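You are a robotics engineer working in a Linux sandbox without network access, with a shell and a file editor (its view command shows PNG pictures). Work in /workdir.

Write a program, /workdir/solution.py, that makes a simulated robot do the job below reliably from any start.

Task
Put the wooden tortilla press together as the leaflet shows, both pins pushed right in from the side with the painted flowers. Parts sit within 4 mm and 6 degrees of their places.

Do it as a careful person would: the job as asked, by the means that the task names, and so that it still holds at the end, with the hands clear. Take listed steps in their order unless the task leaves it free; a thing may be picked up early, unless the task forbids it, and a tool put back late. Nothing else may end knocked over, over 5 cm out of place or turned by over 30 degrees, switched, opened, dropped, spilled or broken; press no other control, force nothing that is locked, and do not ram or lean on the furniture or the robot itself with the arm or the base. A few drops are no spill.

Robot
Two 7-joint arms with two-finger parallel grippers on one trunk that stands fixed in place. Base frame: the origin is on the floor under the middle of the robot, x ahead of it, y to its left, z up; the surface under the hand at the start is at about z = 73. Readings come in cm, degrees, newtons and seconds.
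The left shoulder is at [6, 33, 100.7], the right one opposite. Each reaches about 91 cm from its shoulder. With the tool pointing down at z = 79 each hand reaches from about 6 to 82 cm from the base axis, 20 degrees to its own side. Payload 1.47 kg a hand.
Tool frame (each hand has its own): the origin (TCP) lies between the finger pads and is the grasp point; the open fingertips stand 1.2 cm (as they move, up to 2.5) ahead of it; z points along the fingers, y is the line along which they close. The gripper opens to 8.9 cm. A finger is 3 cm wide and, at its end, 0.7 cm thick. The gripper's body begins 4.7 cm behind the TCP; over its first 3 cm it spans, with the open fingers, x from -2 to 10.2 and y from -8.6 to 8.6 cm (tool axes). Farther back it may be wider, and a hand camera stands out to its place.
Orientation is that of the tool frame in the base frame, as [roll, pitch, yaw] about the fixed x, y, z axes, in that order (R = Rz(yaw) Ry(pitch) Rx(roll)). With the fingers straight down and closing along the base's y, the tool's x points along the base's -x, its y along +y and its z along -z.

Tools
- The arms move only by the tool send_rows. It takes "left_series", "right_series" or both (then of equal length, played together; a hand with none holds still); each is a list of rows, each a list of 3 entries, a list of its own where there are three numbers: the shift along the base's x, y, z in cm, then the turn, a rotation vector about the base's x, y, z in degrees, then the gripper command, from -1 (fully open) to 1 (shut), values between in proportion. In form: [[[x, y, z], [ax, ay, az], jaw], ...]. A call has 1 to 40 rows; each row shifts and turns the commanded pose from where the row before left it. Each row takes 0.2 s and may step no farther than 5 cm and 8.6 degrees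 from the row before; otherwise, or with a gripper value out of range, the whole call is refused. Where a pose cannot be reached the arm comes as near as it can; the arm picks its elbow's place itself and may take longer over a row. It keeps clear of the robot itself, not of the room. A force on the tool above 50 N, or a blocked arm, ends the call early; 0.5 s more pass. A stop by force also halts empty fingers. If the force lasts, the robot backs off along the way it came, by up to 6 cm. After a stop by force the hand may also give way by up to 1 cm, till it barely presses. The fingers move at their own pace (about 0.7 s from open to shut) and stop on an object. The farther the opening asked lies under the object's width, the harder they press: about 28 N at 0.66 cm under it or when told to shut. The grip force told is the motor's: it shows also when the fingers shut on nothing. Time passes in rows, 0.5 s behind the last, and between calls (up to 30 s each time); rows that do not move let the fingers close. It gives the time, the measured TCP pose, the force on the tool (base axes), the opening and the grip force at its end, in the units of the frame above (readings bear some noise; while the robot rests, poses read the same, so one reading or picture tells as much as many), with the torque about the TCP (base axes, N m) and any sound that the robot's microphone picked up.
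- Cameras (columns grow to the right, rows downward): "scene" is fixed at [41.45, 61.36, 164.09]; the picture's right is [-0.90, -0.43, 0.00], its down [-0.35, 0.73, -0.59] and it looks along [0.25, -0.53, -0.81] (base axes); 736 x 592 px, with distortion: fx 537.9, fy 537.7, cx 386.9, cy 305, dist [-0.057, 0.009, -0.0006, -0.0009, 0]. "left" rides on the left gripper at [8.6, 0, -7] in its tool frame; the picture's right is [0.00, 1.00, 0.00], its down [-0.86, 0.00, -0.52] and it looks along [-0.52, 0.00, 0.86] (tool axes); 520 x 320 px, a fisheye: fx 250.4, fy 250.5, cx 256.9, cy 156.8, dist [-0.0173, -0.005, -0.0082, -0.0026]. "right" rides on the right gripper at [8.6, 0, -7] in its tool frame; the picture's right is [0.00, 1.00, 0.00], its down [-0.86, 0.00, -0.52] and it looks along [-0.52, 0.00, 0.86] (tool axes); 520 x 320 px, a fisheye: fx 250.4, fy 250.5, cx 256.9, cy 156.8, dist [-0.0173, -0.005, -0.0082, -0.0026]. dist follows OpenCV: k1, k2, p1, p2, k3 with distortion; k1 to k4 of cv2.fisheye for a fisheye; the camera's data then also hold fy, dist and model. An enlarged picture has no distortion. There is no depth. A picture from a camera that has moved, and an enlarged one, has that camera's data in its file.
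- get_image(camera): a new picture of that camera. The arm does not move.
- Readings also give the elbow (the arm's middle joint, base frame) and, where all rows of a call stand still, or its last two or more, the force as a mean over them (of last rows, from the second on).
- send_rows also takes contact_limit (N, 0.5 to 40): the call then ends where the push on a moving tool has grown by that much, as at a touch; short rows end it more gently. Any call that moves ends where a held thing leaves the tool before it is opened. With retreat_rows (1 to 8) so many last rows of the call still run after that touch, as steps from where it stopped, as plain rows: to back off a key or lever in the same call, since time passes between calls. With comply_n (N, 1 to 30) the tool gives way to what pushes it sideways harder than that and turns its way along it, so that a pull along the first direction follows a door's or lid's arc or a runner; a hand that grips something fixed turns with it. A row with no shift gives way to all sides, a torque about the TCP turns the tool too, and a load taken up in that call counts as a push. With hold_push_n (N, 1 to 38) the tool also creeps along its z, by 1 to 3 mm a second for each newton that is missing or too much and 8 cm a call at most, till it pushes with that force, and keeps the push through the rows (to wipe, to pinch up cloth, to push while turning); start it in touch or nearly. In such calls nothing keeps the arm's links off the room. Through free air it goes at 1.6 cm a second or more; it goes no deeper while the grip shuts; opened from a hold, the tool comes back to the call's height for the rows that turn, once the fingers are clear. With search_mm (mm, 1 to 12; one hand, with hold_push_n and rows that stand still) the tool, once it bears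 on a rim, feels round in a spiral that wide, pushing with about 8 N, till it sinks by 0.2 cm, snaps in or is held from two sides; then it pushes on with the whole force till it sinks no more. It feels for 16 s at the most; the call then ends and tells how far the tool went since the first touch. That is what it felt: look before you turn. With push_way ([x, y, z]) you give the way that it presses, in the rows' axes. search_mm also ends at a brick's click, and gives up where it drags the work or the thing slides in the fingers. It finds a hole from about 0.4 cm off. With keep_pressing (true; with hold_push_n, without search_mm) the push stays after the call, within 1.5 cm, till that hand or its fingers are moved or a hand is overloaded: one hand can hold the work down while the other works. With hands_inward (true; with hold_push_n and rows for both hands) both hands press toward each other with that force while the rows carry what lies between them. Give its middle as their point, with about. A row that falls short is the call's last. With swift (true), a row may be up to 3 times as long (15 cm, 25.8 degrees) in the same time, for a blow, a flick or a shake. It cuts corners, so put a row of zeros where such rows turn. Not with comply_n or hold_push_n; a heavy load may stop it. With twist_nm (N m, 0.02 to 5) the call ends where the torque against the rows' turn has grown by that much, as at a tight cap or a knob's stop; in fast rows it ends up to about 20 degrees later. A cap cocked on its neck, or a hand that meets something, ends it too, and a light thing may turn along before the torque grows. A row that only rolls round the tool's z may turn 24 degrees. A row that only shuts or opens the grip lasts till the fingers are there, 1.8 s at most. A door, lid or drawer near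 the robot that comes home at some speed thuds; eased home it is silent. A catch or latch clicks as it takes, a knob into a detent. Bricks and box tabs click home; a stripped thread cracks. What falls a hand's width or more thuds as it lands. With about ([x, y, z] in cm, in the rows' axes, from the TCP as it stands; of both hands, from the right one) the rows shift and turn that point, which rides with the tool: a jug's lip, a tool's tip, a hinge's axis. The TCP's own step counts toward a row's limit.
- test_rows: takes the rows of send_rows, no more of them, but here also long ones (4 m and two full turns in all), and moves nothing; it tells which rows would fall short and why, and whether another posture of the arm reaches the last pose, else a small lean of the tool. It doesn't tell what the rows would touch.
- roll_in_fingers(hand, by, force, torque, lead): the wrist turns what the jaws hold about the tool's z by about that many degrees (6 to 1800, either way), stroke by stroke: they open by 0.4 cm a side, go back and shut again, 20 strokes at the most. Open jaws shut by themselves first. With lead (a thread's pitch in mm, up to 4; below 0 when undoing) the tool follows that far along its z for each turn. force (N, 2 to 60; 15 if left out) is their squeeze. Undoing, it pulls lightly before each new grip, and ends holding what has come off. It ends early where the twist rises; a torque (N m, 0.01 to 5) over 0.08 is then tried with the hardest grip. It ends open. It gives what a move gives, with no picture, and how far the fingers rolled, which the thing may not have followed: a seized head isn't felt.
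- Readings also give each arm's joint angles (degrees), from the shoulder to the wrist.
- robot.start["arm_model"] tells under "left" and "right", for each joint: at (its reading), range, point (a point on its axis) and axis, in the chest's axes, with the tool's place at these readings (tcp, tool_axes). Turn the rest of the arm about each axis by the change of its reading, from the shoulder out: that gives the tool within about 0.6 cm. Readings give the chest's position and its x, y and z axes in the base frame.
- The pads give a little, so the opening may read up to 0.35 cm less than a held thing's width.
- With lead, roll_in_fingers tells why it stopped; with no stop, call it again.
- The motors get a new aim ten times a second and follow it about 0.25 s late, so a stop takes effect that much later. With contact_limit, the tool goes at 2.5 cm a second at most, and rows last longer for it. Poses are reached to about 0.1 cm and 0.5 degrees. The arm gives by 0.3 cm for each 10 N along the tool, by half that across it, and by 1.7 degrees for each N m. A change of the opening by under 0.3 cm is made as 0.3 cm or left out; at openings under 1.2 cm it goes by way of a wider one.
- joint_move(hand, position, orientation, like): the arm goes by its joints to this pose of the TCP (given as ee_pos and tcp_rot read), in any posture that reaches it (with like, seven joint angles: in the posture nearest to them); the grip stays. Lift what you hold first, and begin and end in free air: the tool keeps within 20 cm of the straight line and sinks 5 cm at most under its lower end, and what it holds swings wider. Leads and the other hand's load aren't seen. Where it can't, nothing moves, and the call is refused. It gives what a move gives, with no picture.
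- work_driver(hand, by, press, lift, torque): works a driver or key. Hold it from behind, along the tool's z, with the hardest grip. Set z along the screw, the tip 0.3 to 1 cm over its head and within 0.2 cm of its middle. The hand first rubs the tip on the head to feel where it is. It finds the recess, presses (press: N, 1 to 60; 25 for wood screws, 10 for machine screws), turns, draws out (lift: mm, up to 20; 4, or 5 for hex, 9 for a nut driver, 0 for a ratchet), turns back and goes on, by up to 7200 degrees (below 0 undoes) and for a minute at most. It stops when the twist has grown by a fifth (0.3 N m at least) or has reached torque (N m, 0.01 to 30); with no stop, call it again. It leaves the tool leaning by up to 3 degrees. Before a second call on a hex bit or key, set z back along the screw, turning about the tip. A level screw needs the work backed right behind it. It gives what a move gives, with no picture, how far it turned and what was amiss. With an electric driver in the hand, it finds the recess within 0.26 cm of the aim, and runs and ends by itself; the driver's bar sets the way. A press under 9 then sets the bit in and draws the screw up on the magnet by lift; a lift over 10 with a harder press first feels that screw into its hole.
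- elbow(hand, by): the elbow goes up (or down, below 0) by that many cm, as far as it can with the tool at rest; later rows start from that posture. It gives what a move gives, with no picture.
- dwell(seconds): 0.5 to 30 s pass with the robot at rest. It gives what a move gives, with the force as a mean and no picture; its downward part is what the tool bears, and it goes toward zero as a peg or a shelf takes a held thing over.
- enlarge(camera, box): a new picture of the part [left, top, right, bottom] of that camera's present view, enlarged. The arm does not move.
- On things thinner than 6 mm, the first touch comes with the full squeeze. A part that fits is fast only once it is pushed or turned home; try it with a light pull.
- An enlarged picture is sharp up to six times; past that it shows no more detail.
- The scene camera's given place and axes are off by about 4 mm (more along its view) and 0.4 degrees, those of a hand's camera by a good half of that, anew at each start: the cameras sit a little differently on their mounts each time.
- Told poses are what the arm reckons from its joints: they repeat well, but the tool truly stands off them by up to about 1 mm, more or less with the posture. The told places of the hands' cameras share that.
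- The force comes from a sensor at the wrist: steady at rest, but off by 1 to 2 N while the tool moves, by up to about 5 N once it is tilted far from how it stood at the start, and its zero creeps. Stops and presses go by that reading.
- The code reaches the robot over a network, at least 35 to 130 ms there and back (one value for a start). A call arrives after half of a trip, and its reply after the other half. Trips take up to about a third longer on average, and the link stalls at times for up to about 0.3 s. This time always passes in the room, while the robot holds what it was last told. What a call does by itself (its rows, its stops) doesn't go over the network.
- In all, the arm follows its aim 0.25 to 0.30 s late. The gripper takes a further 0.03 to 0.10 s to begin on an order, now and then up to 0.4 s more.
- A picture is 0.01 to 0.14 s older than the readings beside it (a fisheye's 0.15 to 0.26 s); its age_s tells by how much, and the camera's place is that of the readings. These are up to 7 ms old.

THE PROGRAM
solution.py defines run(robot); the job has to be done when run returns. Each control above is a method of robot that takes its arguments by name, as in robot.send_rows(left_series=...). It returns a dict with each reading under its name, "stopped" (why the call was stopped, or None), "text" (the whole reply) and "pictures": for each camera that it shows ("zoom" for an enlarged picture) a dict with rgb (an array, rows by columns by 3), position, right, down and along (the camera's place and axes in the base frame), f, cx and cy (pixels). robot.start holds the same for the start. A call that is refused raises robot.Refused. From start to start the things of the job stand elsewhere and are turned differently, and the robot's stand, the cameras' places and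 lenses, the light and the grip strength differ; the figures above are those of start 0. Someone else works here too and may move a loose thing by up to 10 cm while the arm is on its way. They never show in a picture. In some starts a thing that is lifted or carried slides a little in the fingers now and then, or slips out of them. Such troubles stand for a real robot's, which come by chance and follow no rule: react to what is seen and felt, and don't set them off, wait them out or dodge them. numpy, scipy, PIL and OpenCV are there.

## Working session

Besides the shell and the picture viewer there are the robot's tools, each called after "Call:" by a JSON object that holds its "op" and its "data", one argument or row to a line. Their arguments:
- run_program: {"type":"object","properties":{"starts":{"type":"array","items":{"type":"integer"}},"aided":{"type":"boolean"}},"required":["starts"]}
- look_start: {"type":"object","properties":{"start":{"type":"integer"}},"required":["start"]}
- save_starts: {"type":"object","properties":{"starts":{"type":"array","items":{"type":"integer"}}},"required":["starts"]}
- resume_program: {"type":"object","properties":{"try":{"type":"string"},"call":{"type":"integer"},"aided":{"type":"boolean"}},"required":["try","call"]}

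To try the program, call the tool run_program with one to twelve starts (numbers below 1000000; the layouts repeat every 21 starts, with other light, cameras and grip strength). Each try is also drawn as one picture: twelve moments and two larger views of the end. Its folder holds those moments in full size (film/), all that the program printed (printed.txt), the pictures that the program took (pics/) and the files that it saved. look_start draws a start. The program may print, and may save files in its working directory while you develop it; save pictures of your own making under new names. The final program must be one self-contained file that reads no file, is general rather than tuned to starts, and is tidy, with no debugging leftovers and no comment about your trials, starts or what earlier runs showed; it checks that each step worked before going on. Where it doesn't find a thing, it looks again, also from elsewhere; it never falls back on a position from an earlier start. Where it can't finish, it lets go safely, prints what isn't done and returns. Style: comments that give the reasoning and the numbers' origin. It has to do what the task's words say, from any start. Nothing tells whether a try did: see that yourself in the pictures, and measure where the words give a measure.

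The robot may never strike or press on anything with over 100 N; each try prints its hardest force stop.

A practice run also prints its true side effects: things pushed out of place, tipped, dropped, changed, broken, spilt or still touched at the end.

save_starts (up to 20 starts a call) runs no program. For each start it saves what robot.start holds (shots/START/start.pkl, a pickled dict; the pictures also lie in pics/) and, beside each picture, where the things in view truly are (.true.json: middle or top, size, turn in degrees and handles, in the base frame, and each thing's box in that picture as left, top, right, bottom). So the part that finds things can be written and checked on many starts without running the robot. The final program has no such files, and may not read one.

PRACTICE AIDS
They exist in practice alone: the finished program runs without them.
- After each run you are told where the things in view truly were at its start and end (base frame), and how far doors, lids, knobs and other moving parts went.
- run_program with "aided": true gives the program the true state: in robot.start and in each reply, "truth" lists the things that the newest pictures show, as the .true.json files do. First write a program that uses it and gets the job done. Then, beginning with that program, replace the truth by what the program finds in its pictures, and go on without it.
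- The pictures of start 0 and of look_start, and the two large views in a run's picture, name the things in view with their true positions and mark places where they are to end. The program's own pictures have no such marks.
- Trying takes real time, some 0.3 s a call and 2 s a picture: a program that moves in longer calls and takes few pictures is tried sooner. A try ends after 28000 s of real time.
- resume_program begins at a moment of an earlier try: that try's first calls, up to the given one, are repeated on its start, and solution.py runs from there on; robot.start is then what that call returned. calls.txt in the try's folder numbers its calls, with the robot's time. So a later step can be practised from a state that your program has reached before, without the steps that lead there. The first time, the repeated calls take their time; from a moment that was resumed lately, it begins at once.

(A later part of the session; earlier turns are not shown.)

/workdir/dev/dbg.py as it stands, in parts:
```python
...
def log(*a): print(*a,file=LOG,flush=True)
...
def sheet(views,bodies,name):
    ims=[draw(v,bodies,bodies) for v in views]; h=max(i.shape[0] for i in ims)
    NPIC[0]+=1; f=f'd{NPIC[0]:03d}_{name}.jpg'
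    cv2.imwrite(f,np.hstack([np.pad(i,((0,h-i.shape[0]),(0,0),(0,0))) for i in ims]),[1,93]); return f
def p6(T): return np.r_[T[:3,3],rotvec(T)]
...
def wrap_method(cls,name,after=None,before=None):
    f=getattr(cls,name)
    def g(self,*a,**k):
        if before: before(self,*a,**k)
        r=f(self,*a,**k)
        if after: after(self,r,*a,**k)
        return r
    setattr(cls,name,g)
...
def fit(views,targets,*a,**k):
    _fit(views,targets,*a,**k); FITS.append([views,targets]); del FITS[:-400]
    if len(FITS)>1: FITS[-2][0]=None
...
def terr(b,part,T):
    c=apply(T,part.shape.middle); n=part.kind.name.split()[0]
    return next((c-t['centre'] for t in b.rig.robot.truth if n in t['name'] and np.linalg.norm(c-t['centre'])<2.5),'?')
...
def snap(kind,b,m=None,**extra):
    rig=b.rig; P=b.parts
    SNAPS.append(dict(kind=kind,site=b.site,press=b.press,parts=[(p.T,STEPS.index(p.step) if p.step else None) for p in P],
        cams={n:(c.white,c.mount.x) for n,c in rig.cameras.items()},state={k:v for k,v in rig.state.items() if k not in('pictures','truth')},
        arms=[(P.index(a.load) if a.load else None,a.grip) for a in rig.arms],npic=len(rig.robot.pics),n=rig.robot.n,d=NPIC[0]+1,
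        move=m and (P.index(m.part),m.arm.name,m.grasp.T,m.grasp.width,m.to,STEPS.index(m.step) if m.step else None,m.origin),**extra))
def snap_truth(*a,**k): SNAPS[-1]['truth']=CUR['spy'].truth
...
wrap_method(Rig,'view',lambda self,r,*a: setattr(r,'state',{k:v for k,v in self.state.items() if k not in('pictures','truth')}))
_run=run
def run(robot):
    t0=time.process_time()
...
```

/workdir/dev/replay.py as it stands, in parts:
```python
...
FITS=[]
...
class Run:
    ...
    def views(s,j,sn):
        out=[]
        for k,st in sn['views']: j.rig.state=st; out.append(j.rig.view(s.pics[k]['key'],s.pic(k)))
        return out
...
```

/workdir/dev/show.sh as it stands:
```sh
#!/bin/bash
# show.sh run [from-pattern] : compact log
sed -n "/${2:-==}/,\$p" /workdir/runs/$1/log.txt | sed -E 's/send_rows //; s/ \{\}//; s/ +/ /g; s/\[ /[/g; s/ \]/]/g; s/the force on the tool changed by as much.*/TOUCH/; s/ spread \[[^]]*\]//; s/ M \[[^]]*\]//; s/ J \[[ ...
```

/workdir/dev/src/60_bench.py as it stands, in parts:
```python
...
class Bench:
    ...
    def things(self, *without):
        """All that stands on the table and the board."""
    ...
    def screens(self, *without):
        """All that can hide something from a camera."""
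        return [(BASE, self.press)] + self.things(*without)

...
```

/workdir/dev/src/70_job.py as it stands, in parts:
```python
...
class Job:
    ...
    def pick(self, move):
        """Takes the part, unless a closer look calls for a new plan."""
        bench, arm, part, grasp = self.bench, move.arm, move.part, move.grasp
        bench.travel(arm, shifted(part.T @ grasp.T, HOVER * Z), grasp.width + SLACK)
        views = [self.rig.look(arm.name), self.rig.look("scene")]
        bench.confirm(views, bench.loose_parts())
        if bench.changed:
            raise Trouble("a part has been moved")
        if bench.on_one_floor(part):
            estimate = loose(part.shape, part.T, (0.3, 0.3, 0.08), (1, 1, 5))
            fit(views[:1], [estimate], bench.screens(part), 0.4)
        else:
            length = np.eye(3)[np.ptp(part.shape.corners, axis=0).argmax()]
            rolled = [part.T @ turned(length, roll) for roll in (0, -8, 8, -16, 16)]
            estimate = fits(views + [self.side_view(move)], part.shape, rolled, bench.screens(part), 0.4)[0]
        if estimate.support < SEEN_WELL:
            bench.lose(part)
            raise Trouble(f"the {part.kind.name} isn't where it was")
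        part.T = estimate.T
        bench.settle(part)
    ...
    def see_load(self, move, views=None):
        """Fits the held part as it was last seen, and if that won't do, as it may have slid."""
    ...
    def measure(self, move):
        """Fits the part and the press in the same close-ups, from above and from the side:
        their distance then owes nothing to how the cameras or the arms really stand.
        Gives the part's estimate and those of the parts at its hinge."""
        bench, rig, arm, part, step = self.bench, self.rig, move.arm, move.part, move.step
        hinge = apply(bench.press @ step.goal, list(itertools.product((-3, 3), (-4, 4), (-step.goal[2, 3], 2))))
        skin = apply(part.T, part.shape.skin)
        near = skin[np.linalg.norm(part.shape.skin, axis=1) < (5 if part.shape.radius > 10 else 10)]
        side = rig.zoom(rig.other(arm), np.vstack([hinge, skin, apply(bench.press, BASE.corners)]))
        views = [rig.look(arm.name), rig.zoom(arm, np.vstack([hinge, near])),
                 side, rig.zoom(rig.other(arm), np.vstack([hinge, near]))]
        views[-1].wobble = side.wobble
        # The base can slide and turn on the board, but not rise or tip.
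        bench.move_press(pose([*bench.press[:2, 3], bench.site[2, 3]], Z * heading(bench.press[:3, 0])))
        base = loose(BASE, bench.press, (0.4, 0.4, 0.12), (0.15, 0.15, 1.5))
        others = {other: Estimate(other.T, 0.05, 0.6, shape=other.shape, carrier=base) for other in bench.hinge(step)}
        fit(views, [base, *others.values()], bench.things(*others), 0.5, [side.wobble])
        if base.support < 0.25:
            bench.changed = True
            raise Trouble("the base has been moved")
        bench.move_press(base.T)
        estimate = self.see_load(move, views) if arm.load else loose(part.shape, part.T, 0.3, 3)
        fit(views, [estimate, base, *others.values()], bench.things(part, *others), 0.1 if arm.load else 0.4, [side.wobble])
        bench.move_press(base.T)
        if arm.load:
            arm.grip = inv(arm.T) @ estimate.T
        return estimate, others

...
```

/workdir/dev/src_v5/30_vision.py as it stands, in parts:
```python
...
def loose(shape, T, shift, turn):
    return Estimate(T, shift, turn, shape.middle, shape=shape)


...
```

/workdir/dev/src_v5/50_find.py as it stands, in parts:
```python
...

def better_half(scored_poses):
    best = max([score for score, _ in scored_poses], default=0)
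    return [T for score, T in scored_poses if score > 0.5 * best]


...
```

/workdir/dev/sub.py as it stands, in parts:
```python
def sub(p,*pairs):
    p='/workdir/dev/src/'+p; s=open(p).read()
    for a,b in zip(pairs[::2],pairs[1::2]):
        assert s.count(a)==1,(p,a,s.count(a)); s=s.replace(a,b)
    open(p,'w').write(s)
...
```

View /workdir/runs/019_start4/d025_meas.jpg

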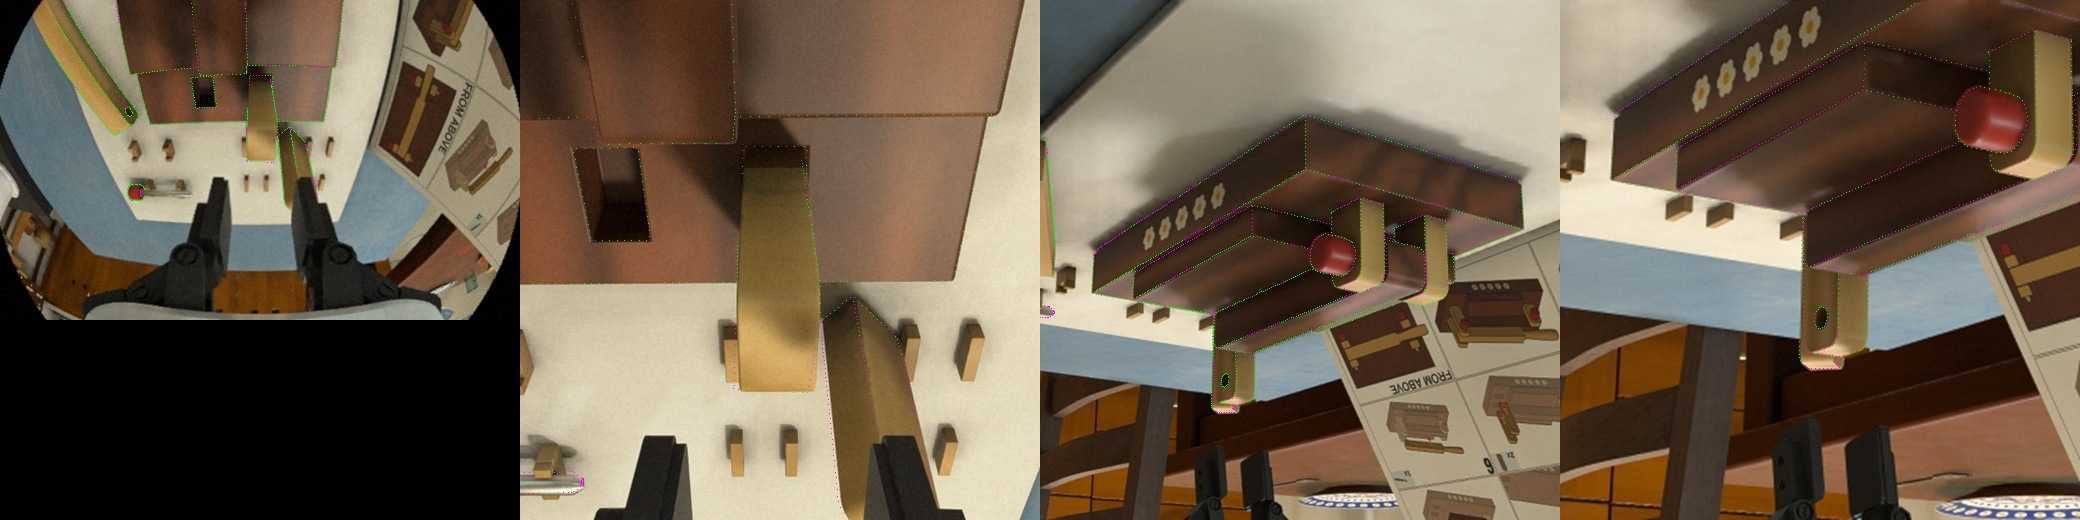

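```bash
cd /workdir; python3 - <<'E'
exec(open('dev/sub.py').read())
sub('70_job.py',
'''        estimate = self.see_load(move, views) if arm.load else loose(part.shape, part.T, 0.3, 3)
        fit(views, [estimate, base, *others.values()], bench.things(part, *others), 0.1 if arm.load else 0.4, [side.wobble])
''','''        estimate = self.see_load(move, views) if arm.load else refit(views, part.shape, part.T, bench.screens(part), 0.3, 3)
        fit(views, [estimate, base, *others.values()], bench.things(part, *others), 0.1, [side.wobble])
''',
'''            estimate = loose(part.shape, part.T, (0.3, 0.3, 0.08), (1, 1, 5))
            fit(views[:1], [estimate], bench.screens(part), 0.4)
''','''            estimate = refit(views[:1], part.shape, part.T, bench.screens(part), (0.3, 0.3, 0.08), (1, 1, 5))
''')
sub('50_find.py','''def better_half(''','''def refit(views, shape, T, bodies, shift, turn):
    """Fits a shape whose pose is nearly known. A wide search can catch on
    like edges behind it, a narrow one can fall short, so the best one counts."""
    estimates = []
    for reach in (0.1, 0.22, 0.45):
        estimates.append(loose(shape, T, shift, turn))
        fit(views, estimates[-1:], bodies, reach)
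    return max(estimates, key=lambda estimate: estimate.support)


def better_half(''')
s=open('dev/dbg.py').read()
s=s.replace("_run=run\n","""def before_load(self,m,views=None):
    if views is None: snap('load',self.bench,m,grips=list(m.grips))
def after_load(self,r,m,views=None):
    if views is None:
        snap_truth(); log('  load',sheet(FITS[-1][0],self.bench.screens(),'load'),'sup %.2f/%d'%(r.support,r.seen),p6(m.arm.grip@m.grasp.T),'err',terr(self.bench,m.part,r.T))
wrap_method(Job,'see_load',after_load,before_load)
_run=run
""")
open('dev/dbg.py','w').write(s)
E
python3 dev/build.py dev/dbg.py; export OMP_NUM_THREADS=1 OPENBLAS_NUM_THREADS=1; cat dev/lib.py | head -20; timeout 500 python3 dev/ev.py 019_start4 23 31 | cut -c1-200
```

```text
import glob, pickle, json, sys, time
sys.path.insert(0,'/workdir/dev')
from grid import grid
for f in sorted(glob.glob('/workdir/dev/src/*.py')): exec(compile(open(f).read(),f,'exec'))
np.set_printoptions(precision=2,suppress=True,linewidth=170)
def draw(view,bodies,hide=None,scale=1,col=(0,255,0),im=None):
    if im is None: im=cv2.resize(view.picture['rgb'][:,:,::-1],None,fx=scale,fy=scale,interpolation=cv2.INTER_CUBIC)
    for shape,T in bodies:
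        if len(shape.points):
            e=Edges(view,loose(shape,T,1,1),bodies if hide is None else hide,0.05)
            if not e.count: continue
            good=((np.abs(e.misses()[0])<np.hypot(0.05*e.scale,.9)[:,None])*e.weight).max(1)>.15
            for u,g in zip(e.pixels,good): cv2.circle(im,(int((u[0]+.5)*scale),int((u[1]+.5)*scale)),1 if scale>1 else 0,col if g else (255,0,255),-1)
        else:
            for h in shape.hulls:
                for k,sx in enumerate(h.simplices):
                    for j,nb in enumerate(h.neighbors[k]):
                        if nb>k and h.equations[k,:3]@h.equations[nb,:3]<.99:
                            a,b=h.points[np.delete(sx,j)]; u,ok=view.project(apply(T,np.linspace(a,b,40)))
                            for p in u[ok]: im[int(p[1]*scale),int(p[0]*scale)]=(255,255,0)
23 far tall p r 0.93/ 51 b0.66 slip [-0.11  0.01 -0.13 -0.12  0.13  0.09] rel [-0.06 -0.07  0.1 ] base [ 0.07 -0.07 -0.02] [-0.  -0.2  0.1]  0.3s
24 far tall p r 0.87/ 41 b0.68 slip [-0.13  0.02 -0.1  -0.15  0.21 -0.1 ] rel [-0.02 -0.02  0.07] base [ 0.05 -0.07  0.  ] [-0.  -0.2  0.1]  0.3s
25 far tall p r 0.83/ 54 b0.64 off  [0.04 0.   0.04 0.11 0.23 0.67] rel [ 0.03 -0.03  0.05] base [ 0.06 -0.05  0.  ] [-0.  -0.2  0.1]  0.4s
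26 far tall p r 0.76/ 53 b0.67 off  [0.05 0.02 0.04 0.04 0.49 0.92] rel [ 0.03 -0.03  0.05] base [ 0.1  -0.05  0.01] [-0.1 -0.2  0. ]  0.4s
27 far tall p r 0.80/ 53 b0.68 off  [0.04 0.02 0.04 0.06 0.4  0.86] rel [ 0.03 -0.02  0.05] base [ 0.07 -0.05  0.01] [-0.  -0.2  0.1]  0.4s
29 far tall p r 0.87/ 54 b0.72 slip [-0.16  0.05 -0.01  0.56 -1.71  0.18] rel [-0.01 -0.05  0.01] base [ 0.08 -0.05  0.02] [-0.  -0.2  0.1]  0.3s
30 far tall p r 0.81/ 39 b0.73 slip [-0.2   0.04  0.05  0.27 -1.52  0.16] rel [ 0.03 -0.06  0.  ] base [ 0.05 -0.06  0.01] [ 0.  -0.2  0.1]  0.7s
31 far tall p r 0.77/ 54 b0.65 off  [ 0.02  0.05  0.04 -0.08  0.16  0.31] rel [0.02 0.01 0.05] base [ 0.05 -0.03 -0.  ] [-0.  -0.2  0.1]  0.4s
tall post  held 4 rel mean [-0.02 -0.05  0.05] sd [0.03 0.02 0.04] rot rms [0.33 1.15 0.14] sup min 0.81
tall post  free 4 rel mean [ 0.03 -0.02  0.05] sd [0.01 0.01 0.  ] rot rms [0.08 0.34 0.73] sup min 0.76
```

Call:
{"op": "run_program", "data": {
  "starts": [6,7,9,10,11,12,14,15,19],
  "aided": true
}}

```text
start 6: the program ran to its end; ended at 453 s after 319 calls; force stops 0; side effects: none; picture: runs/020_start6/film.png
truly, at the start (base frame, cm): short post middle [63.7, -18.7, 77.6], turned -69.0 degrees; short post middle [63.0, -36.3, 77.6], turned 100.0 degrees; tall post middle [69.6, -35.4, 79.0], turned -102.0 degrees; tall post middle [78.3, -13.5, 79.0], turned -119.0 degrees; wooden press plate middle [63.6, 31.3, 76.3], turned 140.0 degrees; wooden press lever middle [49.7, -0.9, 75.2], turned -107.0 degrees; press pin middle [54.1, -20.3, 75.6], turned -90.0 degrees; press pin middle [54.1, -27.3, 75.6], turned -90.0 degrees; wooden press base middle [65.7, -0.2, 75.6], turned -90.0 degrees; press board middle [63.7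, -0.2, 74.3], turned -90.0 degrees
truly, at the end (base frame, cm): short post middle [68.2, 11.1, 78.5], turned -90.0 degrees; short post middle [63.2, 11.1, 78.5], turned -90.0 degrees; tall post middle [68.3, -11.5, 79.9], turned -90.0 degrees; tall post middle [63.2, -11.5, 79.9], turned -90.0 degrees; wooden press plate middle [65.8, 2.1, 79.7], turned -90.0 degrees; wooden press lever middle [65.8, 1.9, 83.4], turned -90.0 degrees; press pin middle [65.1, 11.1, 80.6], turned -90.0 degrees; press pin middle [65.2, -11.5, 83.3], turned -90.0 degrees; coconut bar middle [39.0, 69.1, 73.9], turned -175.0 degrees; milk fudge middle [53.0, 70.1, 73.9], turned 176.0 degrees
truly, parts that move: pink gift box right inner wall turns from 90 (shut) to 0 (open) degrees: 0 at the start, 0 to 0 on the way, 0 at the end; pink gift box right wall top turns from 90 (shut) to 0 (open) degrees: 0 at the start, 0 to 0 on the way, 0 at the end
The press is together.

start 7: the program ran to its end; ended at 1018 s after 639 calls; force stops 0; side effects: none; picture: runs/020_start7/film.png
truly, at the start (base frame, cm): short post middle [67.7, -20.2, 77.6], turned -90.0 degrees; short post middle [62.7, -27.3, 77.6], turned -161.0 degrees; tall post middle [78.1, -28.9, 79.0], turned 0.0 degrees; tall post middle [78.3, -9.8, 79.0], turned -48.0 degrees; wooden press plate middle [64.3, 33.9, 76.3], turned -92.0 degrees; wooden press lever middle [31.5, -6.6, 74.3], turned -68.0 degrees; press pin middle [54.1, -20.3, 75.6], turned -90.0 degrees; press pin middle [54.1, -27.3, 75.6], turned -90.0 degrees; wooden press base middle [65.7, -0.2, 75.6], turned -90.0 degrees; press board middle [63.7, -0.2, 74.3], turned -90.0 degrees
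truly, at the end (base frame, cm): short post middle [63.2, 11.1, 78.5], turned 90.0 degrees; short post middle [68.2, 11.1, 78.5], turned -90.0 degrees; tall post middle [68.2, -11.5, 79.9], turned 90.0 degrees; tall post middle [80.9, -16.9, 75.4], turned 141.0 degrees; wooden press plate middle [65.8, 2.1, 79.7], turned -90.0 degrees; wooden press lever middle [31.5, -6.6, 74.3], turned -68.0 degrees; press pin middle [65.1, 11.0, 80.6], turned -90.0 degrees; press pin middle [54.1, -27.3, 75.6], turned -90.0 degrees; coconut bar middle [39.0, 69.1, 73.9], turned -175.0 degrees; milk fudge middle [53.0, 70.1, 73.9], turned 176.0 degrees; pink gift box right inner wall middle [42.0, 76.8, 73.1], turned to 0.0 degrees (shut 90.0, open 0.0); pink gift box right wall top middle [42.0, 79.6, 73.1], turned to 0.0 degrees (shut 90.0, open 0.0)
truly, parts that move: pink gift box right inner wall turns from 90 (shut) to 0 (open) degrees: 0 at the start, 0 to 0 on the way, 0 at the end; pink gift box right wall top turns from 90 (shut) to 0 (open) degrees: 0 at the start, 0 to 0 on the way, 0 at the end; pink gift box right lid wing turns from 90 (shut) to 0 (open) degrees: 0 at the start, 0 to 0 on the way, 0 at the end; pink gift box right back ear turns from 90 (shut) to 0 (open) degrees: 0 at the start, 0 to 0 on the way, 0 at the end
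Trying again: the left arm stopped on its way: stopped in row 8 (left hand): the held thing left the tool; the commanded pose is now the measured one.
Trying again: the right arm stopped on its way: stopped in row 4 (right hand): the held thing left the tool; the commanded pose is now the measured one.
Trying again: the right arm stopped on its way: stopped in row 6 (right hand): the held thing left the tool; the commanded pose is now the measured one.
Trying again: there is no way to take the tall post.
Trying again: there is no way to take the tall post.
Trying again: there is no way to take the tall post.
Trying again: there is no way to take the tall post.
Trying again: there is no way to take the tall post.
Not done: near tall post, lever, lever's pin.

start 9: the program ran to its end; ended at 469 s after 333 calls; force stops 0; side effects: none; picture: runs/020_start9/film.png
truly, at the start (base frame, cm): short post middle [71.5, -25.0, 77.6], turned 88.0 degrees; short post middle [74.3, -38.8, 77.6], turned 149.0 degrees; tall post middle [80.4, -31.8, 79.0], turned 35.0 degrees; tall post middle [77.3, -21.7, 79.0], turned 79.0 degrees; wooden press plate middle [67.3, 26.5, 76.3], turned 41.0 degrees; wooden press lever middle [47.3, 10.1, 75.2], turned -78.0 degrees; press pin middle [54.1, -25.3, 75.6], turned -90.0 degrees; press pin middle [54.1, -32.3, 75.6], turned -90.0 degrees; wooden press base middle [65.7, -5.2, 75.6], turned -90.0 degrees
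truly, at the end (base frame, cm): short post middle [63.2, 6.1, 78.5], turned 90.0 degrees; short post middle [68.2, 6.1, 78.5], turned -90.0 degrees; tall post middle [68.3, -16.5, 79.9], turned 90.0 degrees; tall post middle [63.2, -16.5, 79.9], turned 90.0 degrees; wooden press plate middle [65.7, -2.9, 79.7], turned -90.0 degrees; wooden press lever middle [65.7, -3.0, 83.4], turned -89.0 degrees; press pin middle [65.2, 6.1, 80.6], turned -90.0 degrees; press pin middle [65.0, -16.5, 83.4], turned -89.0 degrees; coconut bar middle [39.0, 64.1, 73.9], turned -175.0 degrees; milk fudge middle [53.0, 65.1, 73.9], turned 176.0 degrees
truly, parts that move: pink gift box right inner wall turns from 90 (shut) to 0 (open) degrees: 0 at the start, 0 to 0 on the way, 0 at the end; pink gift box right wall top turns from 90 (shut) to 0 (open) degrees: 0 at the start, 0 to 0 on the way, 0 at the end; pink gift box right front ear turns from 90 (shut) to 0 (open) degrees: -0 at the start, -0 to -0 on the way, -0 at the end; pink gift box right outer wall turns from 90 (shut) to 0 (open) degrees: -0 at the start, -0 to -0 on the way, -0 at the end
The press is together.

start 10: the program ran to its end; ended at 663 s after 433 calls; force stops 0; side effects: none; picture: runs/020_start10/film.png
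truly, at the start (base frame, cm): short post middle [64.4, -21.9, 77.6], turned 75.0 degrees; short post middle [71.3, -35.8, 77.6], turned 58.0 degrees; tall post middle [66.6, -33.8, 79.0], turned -152.0 degrees; tall post middle [71.5, -20.6, 79.0], turned -62.0 degrees; wooden press plate middle [71.8, 31.9, 76.3], turned 175.0 degrees; wooden press lever middle [34.1, -9.8, 74.3], turned 127.0 degrees; press pin middle [54.1, -20.3, 75.6], turned -90.0 degrees; press pin middle [54.1, -27.3, 75.6], turned -90.0 degrees; wooden press base middle [65.7, -0.2, 75.6], turned -90.0 degrees; press board middle [63.7, -0.2, 74.3], turned -90.0 degrees
truly, at the end (base frame, cm): short post middle [68.2, 11.1, 78.5], turned 90.0 degrees; short post middle [63.2, 11.1, 78.5], turned 90.0 degrees; tall post middle [68.3, -11.5, 79.9], turned -90.0 degrees; tall post middle [63.2, -11.5, 79.9], turned 90.0 degrees; wooden press plate middle [65.8, 2.1, 79.7], turned -90.0 degrees; wooden press lever middle [65.8, 2.0, 83.4], turned -89.0 degrees; press pin middle [65.1, 11.0, 80.6], turned -90.0 degrees; press pin middle [65.1, -11.4, 83.3], turned -90.0 degrees; coconut bar middle [39.0, 69.1, 73.9], turned -175.0 degrees; milk fudge middle [53.0, 70.1, 73.9], turned 176.0 degrees
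truly, parts that move: pink gift box right inner wall turns from 90 (shut) to 0 (open) degrees: 0 at the start, 0 to 0 on the way, 0 at the end; pink gift box right wall top turns from 90 (shut) to 0 (open) degrees: 0 at the start, 0 to 0 on the way, 0 at the end; pink gift box right lid wing turns from 90 (shut) to 0 (open) degrees: 0 at the start, 0 to 0 on the way, 0 at the end; pink gift box right back ear turns from 90 (shut) to 0 (open) degrees: 0 at the start, 0 to 0 on the way, 0 at the end
Trying again: the right arm stopped on its way: stopped in row 5 (right hand): the held thing left the tool; the commanded pose is now the measured one.
Trying again: the right arm stopped on its way: stopped in row 20 (right hand): the held thing left the tool; the commanded pose is now the measured one.
The press is together.

start 11: the program ran to its end; ended at 728 s after 442 calls; force stops 0; side effects: none; picture: runs/020_start11/film.png
truly, at the start (base frame, cm): short post middle [77.4, 3.7, 77.6], turned 15.0 degrees; short post middle [66.9, -34.1, 77.6], turned -165.0 degrees; tall post middle [75.6, -30.2, 79.0], turned -38.0 degrees; tall post middle [72.2, -22.5, 79.0], turned 148.0 degrees; wooden press plate middle [67.0, 28.1, 76.3], turned 76.0 degrees; wooden press lever middle [51.1, -2.6, 75.2], turned -90.0 degrees; press pin middle [54.1, -20.3, 75.6], turned -90.0 degrees; press pin middle [54.1, -27.3, 75.6], turned -90.0 degrees; wooden press base middle [65.7, -0.2, 75.6], turned -90.0 degrees; press board middle [63.7, -0.2, 74.3], turned -90.0 degrees
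truly, at the end (base frame, cm): short post middle [68.2, 11.1, 78.5], turned -90.0 degrees; short post middle [63.2, 11.1, 78.5], turned -90.0 degrees; tall post middle [68.2, -11.5, 79.9], turned 91.0 degrees; tall post middle [77.8, -15.6, 75.3], turned 116.0 degrees; wooden press plate middle [65.7, 2.2, 79.7], turned -90.0 degrees; wooden press lever middle [51.1, -2.6, 75.2], turned -90.0 degrees; press pin middle [54.1, -20.3, 75.6], turned -90.0 degrees; press pin middle [65.2, 11.1, 80.6], turned -90.0 degrees; coconut bar middle [39.0, 69.1, 73.9], turned -175.0 degrees; milk fudge middle [53.0, 70.1, 73.9], turned 176.0 degrees; pink gift box right inner wall middle [42.0, 76.8, 73.1], turned to 0.0 degrees (shut 90.0, open 0.0); pink gift box right wall top middle [42.0, 79.6, 73.1], turned to 0.0 degrees (shut 90.0, open 0.0)
truly, parts that move: pink gift box right inner wall turns from 90 (shut) to 0 (open) degrees: 0 at the start, 0 to 0 on the way, 0 at the end; pink gift box right wall top turns from 90 (shut) to 0 (open) degrees: 0 at the start, 0 to 0 on the way, 0 at the end; pink gift box right lid wing turns from 90 (shut) to 0 (open) degrees: 0 at the start, 0 to 0 on the way, 0 at the end; pink gift box right back ear turns from 90 (shut) to 0 (open) degrees: 0 at the start, 0 to 0 on the way, 0 at the end
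Trying again: the right arm stopped on its way: stopped in row 19 (right hand): the held thing left the tool; the commanded pose is now the measured one.
Trying again: there is no way to take the tall post.
Trying again: there is no way to take the tall post.
Trying again: there is no way to take the tall post.
Trying again: there is no way to take the tall post.
Not done: near tall post, lever, lever's pin.

start 12: the program ran to its end; ended at 529 s after 345 calls; force stops 0; side effects: none; picture: runs/020_start12/film.png
truly, at the start (base frame, cm): short post middle [70.6, -14.6, 77.6], turned -89.0 degrees; short post middle [80.1, -21.0, 77.6], turned 119.0 degrees; tall post middle [74.3, -27.0, 79.0], turned -139.0 degrees; tall post middle [79.2, -8.1, 79.0], turned 55.0 degrees; wooden press plate middle [71.7, 36.0, 76.3], turned 91.0 degrees; wooden press lever middle [47.2, 12.1, 75.2], turned -110.0 degrees; press pin middle [54.1, -15.3, 75.6], turned -90.0 degrees; press pin middle [54.1, -22.3, 75.6], turned -90.0 degrees; wooden press base middle [65.7, 4.8, 75.6], turned -90.0 degrees; press board middle [63.7, 4.8, 74.3], turned -90.0 degrees
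truly, at the end (base frame, cm): short post middle [68.2, 16.1, 78.5], turned 90.0 degrees; short post middle [63.2, 16.1, 78.5], turned 90.0 degrees; tall post middle [68.3, -6.5, 79.9], turned -90.0 degrees; tall post middle [63.2, -6.5, 79.9], turned 90.0 degrees; wooden press plate middle [65.8, 7.1, 79.7], turned -90.0 degrees; wooden press lever middle [65.8, 6.9, 83.4], turned -90.0 degrees; press pin middle [65.2, 16.1, 80.6], turned -90.0 degrees; press pin middle [65.2, -6.5, 83.3], turned -90.0 degrees; coconut bar middle [39.0, 74.1, 73.9], turned -175.0 degrees
The press is together.

start 14: the program ran to its end; ended at 570 s after 383 calls; force stops 0; side effects: none; picture: runs/020_start14/film.png
truly, at the start (base frame, cm): short post middle [64.2, -19.2, 77.6], turned -74.0 degrees; short post middle [65.2, -30.8, 77.6], turned -58.0 degrees; tall post middle [71.6, -37.0, 79.0], turned -179.0 degrees; tall post middle [77.4, -17.4, 79.0], turned -66.0 degrees; wooden press plate middle [66.8, 31.1, 76.3], turned -121.0 degrees; wooden press lever middle [38.1, -7.4, 74.3], turned 79.0 degrees; press pin middle [54.1, -20.3, 75.6], turned -90.0 degrees; press pin middle [54.1, -27.3, 75.6], turned -90.0 degrees; wooden press base middle [65.7, -0.2, 75.6], turned -90.0 degrees; press board middle [63.7, -0.2, 74.3], turned -90.0 degrees
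truly, at the end (base frame, cm): short post middle [68.2, 11.1, 78.5], turned -90.0 degrees; short post middle [63.2, 11.1, 78.5], turned 90.0 degrees; tall post middle [68.2, -11.5, 79.9], turned -90.0 degrees; tall post middle [63.2, -11.5, 79.9], turned -90.0 degrees; wooden press plate middle [65.7, 2.1, 79.7], turned -90.0 degrees; wooden press lever middle [65.8, 1.9, 83.4], turned -90.0 degrees; press pin middle [65.2, 11.1, 80.6], turned -90.0 degrees; press pin middle [65.2, -11.5, 83.3], turned -90.0 degrees; coconut bar middle [39.0, 69.1, 73.9], turned -175.0 degrees; milk fudge middle [53.0, 70.1, 73.9], turned 176.0 degrees; pink gift box right inner wall middle [42.0, 76.8, 73.1], turned to 0.0 degrees (shut 90.0, open 0.0); pink gift box right wall top middle [42.0, 79.6, 73.1], turned to 0.0 degrees (shut 90.0, open 0.0)
truly, parts that move: pink gift box right inner wall turns from 90 (shut) to 0 (open) degrees: 0 at the start, 0 to 0 on the way, 0 at the end; pink gift box right wall top turns from 90 (shut) to 0 (open) degrees: 0 at the start, 0 to 0 on the way, 0 at the end
Trying again: the tall post has slipped out.
The press is together.

start 15: the program ran to its end; ended at 573 s after 393 calls; force stops 0; side effects: none; picture: runs/020_start15/film.png
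truly, at the start (base frame, cm): short post middle [70.9, -28.3, 77.6], turned -162.0 degrees; short post middle [63.9, -40.8, 77.6], turned -97.0 degrees; tall post middle [76.7, -45.9, 79.0], turned -2.0 degrees; tall post middle [79.5, -16.8, 79.0], turned -104.0 degrees; wooden press plate middle [68.8, 22.1, 76.3], turned -104.0 degrees; wooden press lever middle [47.1, -12.4, 75.2], turned 75.0 degrees; press pin middle [54.1, -30.3, 75.6], turned -90.0 degrees; press pin middle [54.1, -37.3, 75.6], turned -90.0 degrees
truly, at the end (base frame, cm): short post middle [63.2, 1.1, 78.5], turned -90.0 degrees; short post middle [68.2, 1.1, 78.5], turned 90.0 degrees; tall post middle [63.2, -21.5, 79.9], turned 90.0 degrees; tall post middle [68.3, -21.5, 79.9], turned -90.0 degrees; wooden press plate middle [65.8, -7.9, 79.7], turned -90.0 degrees; wooden press lever middle [65.8, -8.0, 83.4], turned -90.0 degrees; press pin middle [65.2, -21.4, 83.3], turned -90.0 degrees; press pin middle [65.1, 1.0, 80.6], turned -90.0 degrees; coconut bar middle [39.0, 59.1, 73.9], turned -175.0 degrees; pink gift box right inner wall middle [42.0, 66.8, 73.1], turned to 0.0 degrees (shut 90.0, open 0.0); milk fudge middle [53.0, 60.1, 73.9], turned 176.0 degrees; pink gift box right wall top middle [42.0, 69.6, 73.1], turned to 0.0 degrees (shut 90.0, open 0.0); pink gift box right front ear middle [34.2, 72.9, 73.1], turned to -0.0 degrees (shut 90.0, open 0.0); pink gift box right outer wall middle [42.0, 72.4, 73.1], turned to -0.0 degrees (shut 90.0, open 0.0); pink gift box right back ear middle [49.8, 72.9, 73.1], turned to 0.0 degrees (shut 90.0, open 0.0)
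truly, parts that move: pink gift box right lid wing turns from 90 (shut) to 0 (open) degrees: 0 at the start, 0 to 0 on the way, 0 at the end; pink gift box right inner wall turns from 90 (shut) to 0 (open) degrees: 0 at the start, 0 to 0 on the way, 0 at the end; pink gift box right back ear turns from 90 (shut) to 0 (open) degrees: 0 at the start, 0 to 0 on the way, 0 at the end; pink gift box right wall top turns from 90 (shut) to 0 (open) degrees: 0 at the start, 0 to 0 on the way, 0 at the end; pink gift box right front ear turns from 90 (shut) to 0 (open) degrees: -0 at the start, -0 to -0 on the way, -0 at the end; pink gift box right outer wall turns from 90 (shut) to 0 (open) degrees: -0 at the start, -0 to -0 on the way, -0 at the end; pink gift box tuck flap turns from 90 (shut) to 0 (open) degrees: -0 at the start, -0 to -0 on the way, -0 at the end
Trying again: the right arm stopped on its way: stopped in row 4 (right hand): the held thing left the tool; the commanded pose is now the measured one.
The press is together.

start 19: the program ran to its end; ended at 2371 s after 1468 calls; force stops 0; side effects: none; picture: runs/020_start19/film.png
truly, at the start (base frame, cm): short post middle [70.4, -21.9, 77.6], turned -125.0 degrees; short post middle [69.6, -34.9, 77.6], turned 149.0 degrees; tall post middle [79.3, -26.2, 79.0], turned -138.0 degrees; tall post middle [75.2, -20.2, 79.0], turned -90.0 degrees; wooden press plate middle [61.9, 29.4, 76.3], turned 86.0 degrees; wooden press lever middle [46.3, -2.4, 75.2], turned -62.0 degrees; press pin middle [54.1, -20.3, 75.6], turned -90.0 degrees; press pin middle [54.1, -27.3, 75.6], turned -90.0 degrees; wooden press base middle [65.7, -0.2, 75.6], turned -90.0 degrees; press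 board middle [63.7, -0.2, 74.3], turned -90.0 degrees
truly, at the end (base frame, cm): short post middle [63.2, 11.1, 78.5], turned -90.0 degrees; short post middle [68.2, 11.1, 78.5], turned 90.0 degrees; tall post middle [79.3, -26.2, 79.0], turned -138.0 degrees; tall post middle [75.2, -20.2, 79.0], turned -90.0 degrees; wooden press plate middle [64.2, 29.3, 76.3], turned 85.0 degrees; wooden press lever middle [46.3, -2.4, 75.2], turned -62.0 degrees; press pin middle [54.1, -20.3, 75.6], turned -90.0 degrees; press pin middle [54.1, -27.3, 75.6], turned -90.0 degrees; coconut bar middle [39.0, 69.1, 73.9], turned -175.0 degrees; milk fudge middle [53.0, 70.1, 73.9], turned 176.0 degrees
truly, parts that move: pink gift box right inner wall turns from 90 (shut) to 0 (open) degrees: 0 at the start, 0 to 0 on the way, 0 at the end; pink gift box right wall top turns from 90 (shut) to 0 (open) degrees: 0 at the start, 0 to 0 on the way, 0 at the end; pink gift box right lid wing turns from 90 (shut) to 0 (open) degrees: 0 at the start, 0 to 0 on the way, 0 at the end; pink gift box right back ear turns from 90 (shut) to 0 (open) degrees: 0 at the start, 0 to 0 on the way, 0 at the end
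Trying again: the plate isn't to be seen in the fingers.
Trying again: the plate isn't to be seen in the fingers.
Trying again: the plate isn't to be seen in the fingers.
Trying again: the plate isn't to be seen in the fingers.
Trying again: the plate isn't to be seen in the fingers.
Trying again: the plate isn't to be seen in the fingers.
Trying again: the plate isn't to be seen in the fingers.
Trying again: the plate isn't to be seen in the fingers.
Trying again: the plate isn't to be seen in the fingers.
Trying again: the plate has slipped out.
Trying again: the plate isn't to be seen in the fingers.
Trying again: the plate isn't to be seen in the fingers.
Trying again: the plate has slipped out.
Trying again: the plate isn't to be seen in the fingers.
Trying again: the plate isn't to be seen in the fingers.
Trying again: the plate isn't to be seen in the fingers.
Trying again: the plate isn't to be seen in the fingers.
Trying again: the plate isn't to be seen in the fingers.
Trying again: the plate isn't to be seen in the fingers.
Trying again: the plate has slipped out.
Trying again: the plate isn't to be seen in the fingers.
Trying again: the plate isn't to be seen in the fingers.
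Trying again: the plate isn't to be seen in the fingers.
Trying again: the plate isn't to be seen in the fingers.
Not done: plate, plate's pin, far tall post, near tall post, lever, lever's pin.
```

```bash
cd /workdir; python3 dev/sumry.py runs/020_start{7,10,11,14,15} | cut -c1-200; python3 dev/sumry.py runs/020_start19 | head -12 | cut -c1-200
```

```text
##### runs/020_start7
== survey 1  | m0 sup 1.00 b1.00 F0 c0  
far short p sh r  2.2 w3.0 f 20 | m3 sup 0.90 b0.83 F4 c0   off0.07/0.4
near short  sh r  0.9 w1.8 f 20 | m3 sup 0.84 b0.76 F4 c0 P(0.5,-0.2,0)  off0.04/0.5
plate       pl l  0.2 w3.0 f  0 | m0 sup 1.00 b1.00 F5 c1   !! Trying again: the left arm stopped on its way: stopped in row 8 (le
== survey 2  | m0 sup 1.00 b1.00 F0 c0  
plate       pl l  0.2 w3.0 f  0 | m3 sup 0.67 b0.53 F6 c0   off0.07/0.2
plate's pin pi r  1.3 w2.3 f  0 | m5 sup 0.70 b0.50 F1 c1   off0.04/11.9
far tall po ta r  0.6 w1.8 f 10 | m0 sup 1.00 b1.00 F2 c1   !! Trying again: the right arm stopped on its way: stopped in row 4 (r
== survey 3  | m0 sup 1.00 b1.00 F0 c0  
far tall po ta r  2.0 w3.0 f 20 | m0 sup 1.00 b1.00 F2 c1   !! Trying again: the right arm stopped on its way: stopped in row 6 (r
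== survey 4  | m0 sup 1.00 b1.00 F0 c0  
far tall po ta r  9.2 w1.8 s 35 | m0 sup 1.00 b1.00 F2 c1 P(0.3,0.8,-1) 
far tall po ta r  4.2 w1.8 f 50 | m5 sup 0.88 b0.66 F7 c0   off0.09/0.3 !! Trying again: there is no way to take the tall post.
== survey 5  | m0 sup 1.00 b1.00 F2 c0   !! Trying again: there is no way to take the tall post.
== survey 6  | m0 sup 1.00 b1.00 F3 c0   !! Trying again: there is no way to take the tall post.
== survey 7  | m0 sup 1.00 b1.00 F2 c0   !! Trying again: there is no way to take the tall post.
== survey 8  | m0 sup 1.00 b1.00 F3 c0   !! Trying again: there is no way to take the tall post.
== survey 9  | m0 sup 1.00 b1.00 F0 c0   !! Not done: near tall post, lever, lever's pin.
##### runs/020_start10
== survey 1  | m0 sup 1.00 b1.00 F0 c0  
far short p sh r  2.3 w1.8 f 30 | m3 sup 0.90 b0.86 F2 c0 P(-0.4,0.1,-0)  off0.06/0.2
near short  sh r  1.5 w3.0 f 10 | m3 sup 0.78 b0.78 F3 c0   off0.03/0.4
plate       pl l  0.2 w3.0 f  0 | m3 sup 0.69 b0.52 F6 c0 S(-0.0,0.4,4)S(-0.0,0.4,4)  off0.08/0.2
plate's pin pi r  1.3 w2.3 f  0 | m4 sup 0.75 b0.60 F3 c0   off0.10/11.9
far tall po ta r  0.1 w1.8 f 10 | m0 sup 1.00 b1.00 F1 c1   !! Trying again: the right arm stopped on its way: stopped in row 5 (r
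== survey 2  | m0 sup 1.00 b1.00 F0 c0  
far tall po ta r  0.1 w1.8 f 10 | m3 sup 0.90 b0.73 F3 c0   off0.05/0.5
near tall p ta r  0.3 w1.8 f 10 | m5 sup 0.91 b0.71 F3 c0 P(0.4,-0.3,-2)S(-0.0,0.4,-2)  off0.05/0.2
lever       le r  1.0 w3.0 f  0 | m0 sup 1.00 b1.00 F2 c1   !! Trying again: the right arm stopped on its way: stopped in row 20 (
== survey 3  | m0 sup 1.00 b1.00 F0 c0  
lever       le r  0.5 w3.0 f  3 | m3 sup 0.88 b0.70 F2 c0   off0.07/0.1
lever's pin pi r  1.7 w2.3 f  0 | m4 sup 0.70 b0.55 F3 c0   off0.10/0.8
##### runs/020_start11
== survey 1  | m0 sup 1.00 b1.00 F0 c0  
far short p sh l  1.5 w1.8 f 30 | m4 sup 0.89 b0.64 F5 c0   off0.06/0.8
near short  sh r  1.1 w1.8 f 10 | m3 sup 0.88 b0.73 F4 c0   off0.03/0.4
plate       pl l  0.2 w3.0 f  0 | m3 sup 0.60 b0.44 F5 c0   off0.14/0.4
plate's pin pi r  1.7 w2.3 f  0 | m5 sup 0.75 b0.47 F2 c0   off0.09/11.8
far tall po ta r  0.1 w1.8 f 10 | m3 sup 0.90 b0.58 F5 c0   off0.08/0.4
near tall p ta r  0.3 w1.8 f 10 | m0 sup 1.00 b1.00 F1 c1   !! Trying again: the right arm stopped on its way: stopped in row 19 (
== survey 2  | m0 sup 1.00 b1.00 F1 c0   !! Trying again: there is no way to take the tall post.
== survey 3  | m0 sup 1.00 b1.00 F1 c0   !! Trying again: there is no way to take the tall post.
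== survey 4  | m0 sup 1.00 b1.00 F1 c0   !! Trying again: there is no way to take the tall post.
== survey 5  | m0 sup 1.00 b1.00 F1 c0   !! Trying again: there is no way to take the tall post.
== survey 6  | m0 sup 1.00 b1.00 F0 c0   !! Not done: near tall post, lever, lever's pin.
##### runs/020_start14
== survey 1  | m0 sup 1.00 b1.00 F0 c0  
far short p sh l  1.5 w1.8 f 30 | m3 sup 0.91 b0.70 F3 c0   off0.04/0.5
near short  sh r  0.9 w1.8 f 20 | m3 sup 0.91 b0.80 F3 c0 P(-0.0,1.1,-3)  off0.06/0.2
plate       pl l  0.2 w3.0 f  0 | m5 sup 0.69 b0.54 F6 c0 S(0.0,0.1,3)S(-0.0,0.1,3)S(-0.1,0.2,3)S(-0.1,0.1,3)  off0.05/0.3
plate's pin pi r  1.3 w2.3 f  0 | m5 sup 0.77 b0.56 F3 c0 S(-0.2,-0.1,3)S(-0.1,-0.1,3)  off0.06/11.8
far tall po ta r  0.2 w1.8 f  0 | m4 sup 0.92 b0.73 F5 c0   off0.09/0.7
near tall p ta r  1.8 w3.0 f 10 | m0 sup 1.00 b1.00 F3 c1   !! Trying again: the tall post has slipped out.
== survey 2  | m0 sup 1.00 b1.00 F0 c0  
near tall p ta r  1.8 w3.0 f 10 | m4 sup 0.71 b0.56 F2 c0   off0.09/0.3
lever       le r  0.5 w3.0 f  0 | m3 sup 0.89 b0.64 F3 c0   off0.04/0.2
lever's pin pi r  1.7 w2.3 f  0 | m3 sup 0.71 b0.52 F1 c0   off0.07/1.8
##### runs/020_start15
== survey 1  | m0 sup 1.00 b1.00 F0 c0  
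far short p sh r  0.7 w1.8 f 10 | m3 sup 0.83 b0.86 F4 c0   off0.06/0.1
near short  sh r  0.3 w1.8 f 10 | m3 sup 0.90 b0.81 F3 c0   off0.04/0.4
plate       pl l  1.3 w3.0 f 15 | m4 sup 0.69 b0.58 F6 c0   off0.09/0.2
plate's pin pi r  1.6 w2.3 f  0 | m3 sup 0.71 b0.54 F1 c1   off0.12/0.7
far tall po ta r  0.3 w1.8 f 10 | m0 sup 1.00 b1.00 F1 c1   !! Trying again: the right arm stopped on its way: stopped in row 4 (r
== survey 2  | m0 sup 1.00 b1.00 F0 c0  
far tall po ta r  2.1 w3.0 f 20 | m5 sup 0.89 b0.61 F5 c0 P(0.7,1.4,-1)S(0.6,1.5,-1)S(0.6,1.5,-1)S(0.6,1.5,-1)S(0.6,1.5,-1)  off0.05/0.3
near tall p ta r  8.9 w1.8 s 25 | m0 sup 1.00 b1.00 F1 c1  
near tall p ta r  4.3 w1.8 f 50 | m3 sup 0.89 b0.63 F4 c0   off0.07/0.3
lever       le r  0.5 w3.0 f  0 | m3 sup 0.90 b0.65 F4 c0 S(-0.0,0.1,3)S(-0.1,0.1,3)  off0.08/0.2
lever's pin pi r  1.7 w2.3 f  0 | m4 sup 0.61 b0.64 F2 c0   off0.06/0.6
##### runs/020_start19
== survey 1  | m0 sup 1.00 b1.00 F0 c0  
far short p sh r  2.2 w3.0 f 20 | m3 sup 0.92 b0.85 F3 c0   off0.05/0.3
near short  sh r  1.0 w1.8 f 20 | m4 sup 0.91 b0.80 F1 c0   off0.04/0.3
plate       pl l  0.2 w3.0 f  0 | m0 sup 1.00 b1.00 F6 c0   !! Trying again: the plate isn't to be seen in the fingers.
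== survey 2  | m0 sup 1.00 b1.00 F0 c0  
plate       pl l  0.2 w3.0 f  0 | m0 sup 1.00 b1.00 F6 c0   !! Trying again: the plate isn't to be seen in the fingers.
== survey 3  | m0 sup 1.00 b1.00 F0 c0  
plate       pl l  0.2 w3.0 f  0 | m0 sup 1.00 b1.00 F6 c0   !! Trying again: the plate isn't to be seen in the fingers.
== survey 4  | m0 sup 1.00 b1.00 F0 c0  
plate       pl l  0.2 w3.0 f  0 | m0 sup 1.00 b1.00 F6 c1   !! Trying again: the plate isn't to be seen in the fingers.
== survey 5  | m0 sup 1.00 b1.00 F0 c0  
```

```bash
cd /workdir; dev/show.sh 020_start19 "== plate" 200 | grep -v " elbow " | head -30; ls runs/020_start19/*.jpg | head -24
```

```text
== plate: plate left cost 0.2 w3.0 from [61.33 20.51 77.35] to [65.49 11.17 80.74] final tilt 0
 #111 t192 r n27 at [31.01 -48.02 102.93] F [0.3 0.3 -0.3] w 3.17 
 #113 t194 r n1 at [31.02 -48. 102.92] F [0.6 0. -0.1] w 8.88 
 #115 t203 l n40 at [62.12 28.99 99.69] F [0. 0.1 0.1] w 4.32 
 #116 t205 l n6 at [62.15 29.03 85.72] F [0. -0.1 -0.4] w 4.29 
 confirm d014_conf.jpg pl:0.88/119 pi:0.98/8 ta:0.87/17 ta:0.92/21 le:0.97/56 pi:0.95/8
 #120 t207 l n2 at [61.94 29. 84.78] F [0. -0.1 -0.4] w 4.29 
 #121 t210 l n6 {'contact_limit': 6.0} at [61.95 29. 78.76] F [0.1 0.1 -0.3] w 4.29 
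 #122 t211 l n1 at [61.93 29. 78.77] F [0. -0.2 0.] w 3.01 
 #123 t213 l n4 at [62.04 29. 82.8] F [0.1 -0.1 -5.8] w 3.01 
!! Trying again: the plate isn't to be seen in the fingers.
 #129 t218 l n5 at [62.02 28.99 85.73] F [0.2 0. -5.7] w 3.01 
 #130 t221 l n6 {'contact_limit': 4} at [61.93 28.97 78.78] F [0. 0.1 -5.1] w 3.01 
 #131 t222 l n1 at [61.95 28.97 78.81] F [0.2 0. -0.3] w 4.29 
 #132 t224 l n6 at [61.96 28.99 85.76] F [0.2 -0.1 -0.6] w 4.29 
 #134 t228 l n16 at [37.1 28.25 98.57] F [0.3 -0.1 -0.1] w 4.29 
 #135 t229 l n1 at [37.11 28.25 98.58] F [0.3 0. -0.2] w 8.83 
 #138 t231 l n9 at [52.08 20.33 95.61] F [0.4 0. -0.4] w 8.83 
 #141 t234 l n12 at [66.12 41.25 96.54] F [0.3 0.1 -0.3] w 8.83 
 #144 t238 l n13 at [65.11 17.31 95.59] F [0.2 -0.2 -0.5] w 8.83 
 #147 t244 l n29 at [66.1 48.36 96.6] F [0.3 -0.2 -0.4] w 8.83 
 #150 t248 l n17 at [31.02 47.93 102.96] F [-0.9 -0.1 -1.6] w 8.83 
 #153 t258 r n40 at [36.06 -21.09 102.96] F [0. 0.1 0.4] w 8.88 
 #154 t261 r n12 at [37.12 -15.61 98.6] F [0.7 0.7 -0.2] w 8.88 
 #157 t264 r n9 at [52.03 -7.7 95.52] F [-0.1 0.2 -0.1] w 8.88 
 #160 t267 r n12 at [66.15 -28.67 96.59] F [0.5 0. 0.3] w 8.88 
 #163 t270 r n13 at [65.11 -4.7 95.67] F [0.3 0.2 0.] w 8.88 
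 #166 t277 r n29 at [66.08 -35.69 96.5] F [0.1 0.5 0.1] w 8.88 
 #170 t282 r n17 at [31.01 -48.04 102.99] F [0.7 0.1 -0.2] w 8.88 
 confirm d015_conf.jpg sh:0.89/82 sh:0.95/89 pl:LOST pi:0.89/42 ta:0.81/122 ta:0.91/109 le:0.92/335 pi:0.90/33
runs/020_start19/d001_conf.jpg
runs/020_start19/d002_surv.jpg
runs/020_start19/d003_conf.jpg
runs/020_start19/d004_load.jpg
runs/020_start19/d005_meas.jpg
runs/020_start19/d006_meas.jpg
runs/020_start19/d007_meas.jpg
runs/020_start19/d008_conf.jpg
runs/020_start19/d009_load.jpg
runs/020_start19/d010_meas.jpg
runs/020_start19/d011_meas.jpg
runs/020_start19/d012_meas.jpg
runs/020_start19/d013_meas.jpg
runs/020_start19/d014_conf.jpg
runs/020_start19/d015_conf.jpg
runs/020_start19/d016_surv.jpg
runs/020_start19/d017_conf.jpg
runs/020_start19/d018_conf.jpg
runs/020_start19/d019_surv.jpg
runs/020_start19/d020_conf.jpg
runs/020_start19/d021_conf.jpg
runs/020_start19/d022_surv.jpg
runs/020_start19/d023_conf.jpg
runs/020_start19/d024_conf.jpg
```

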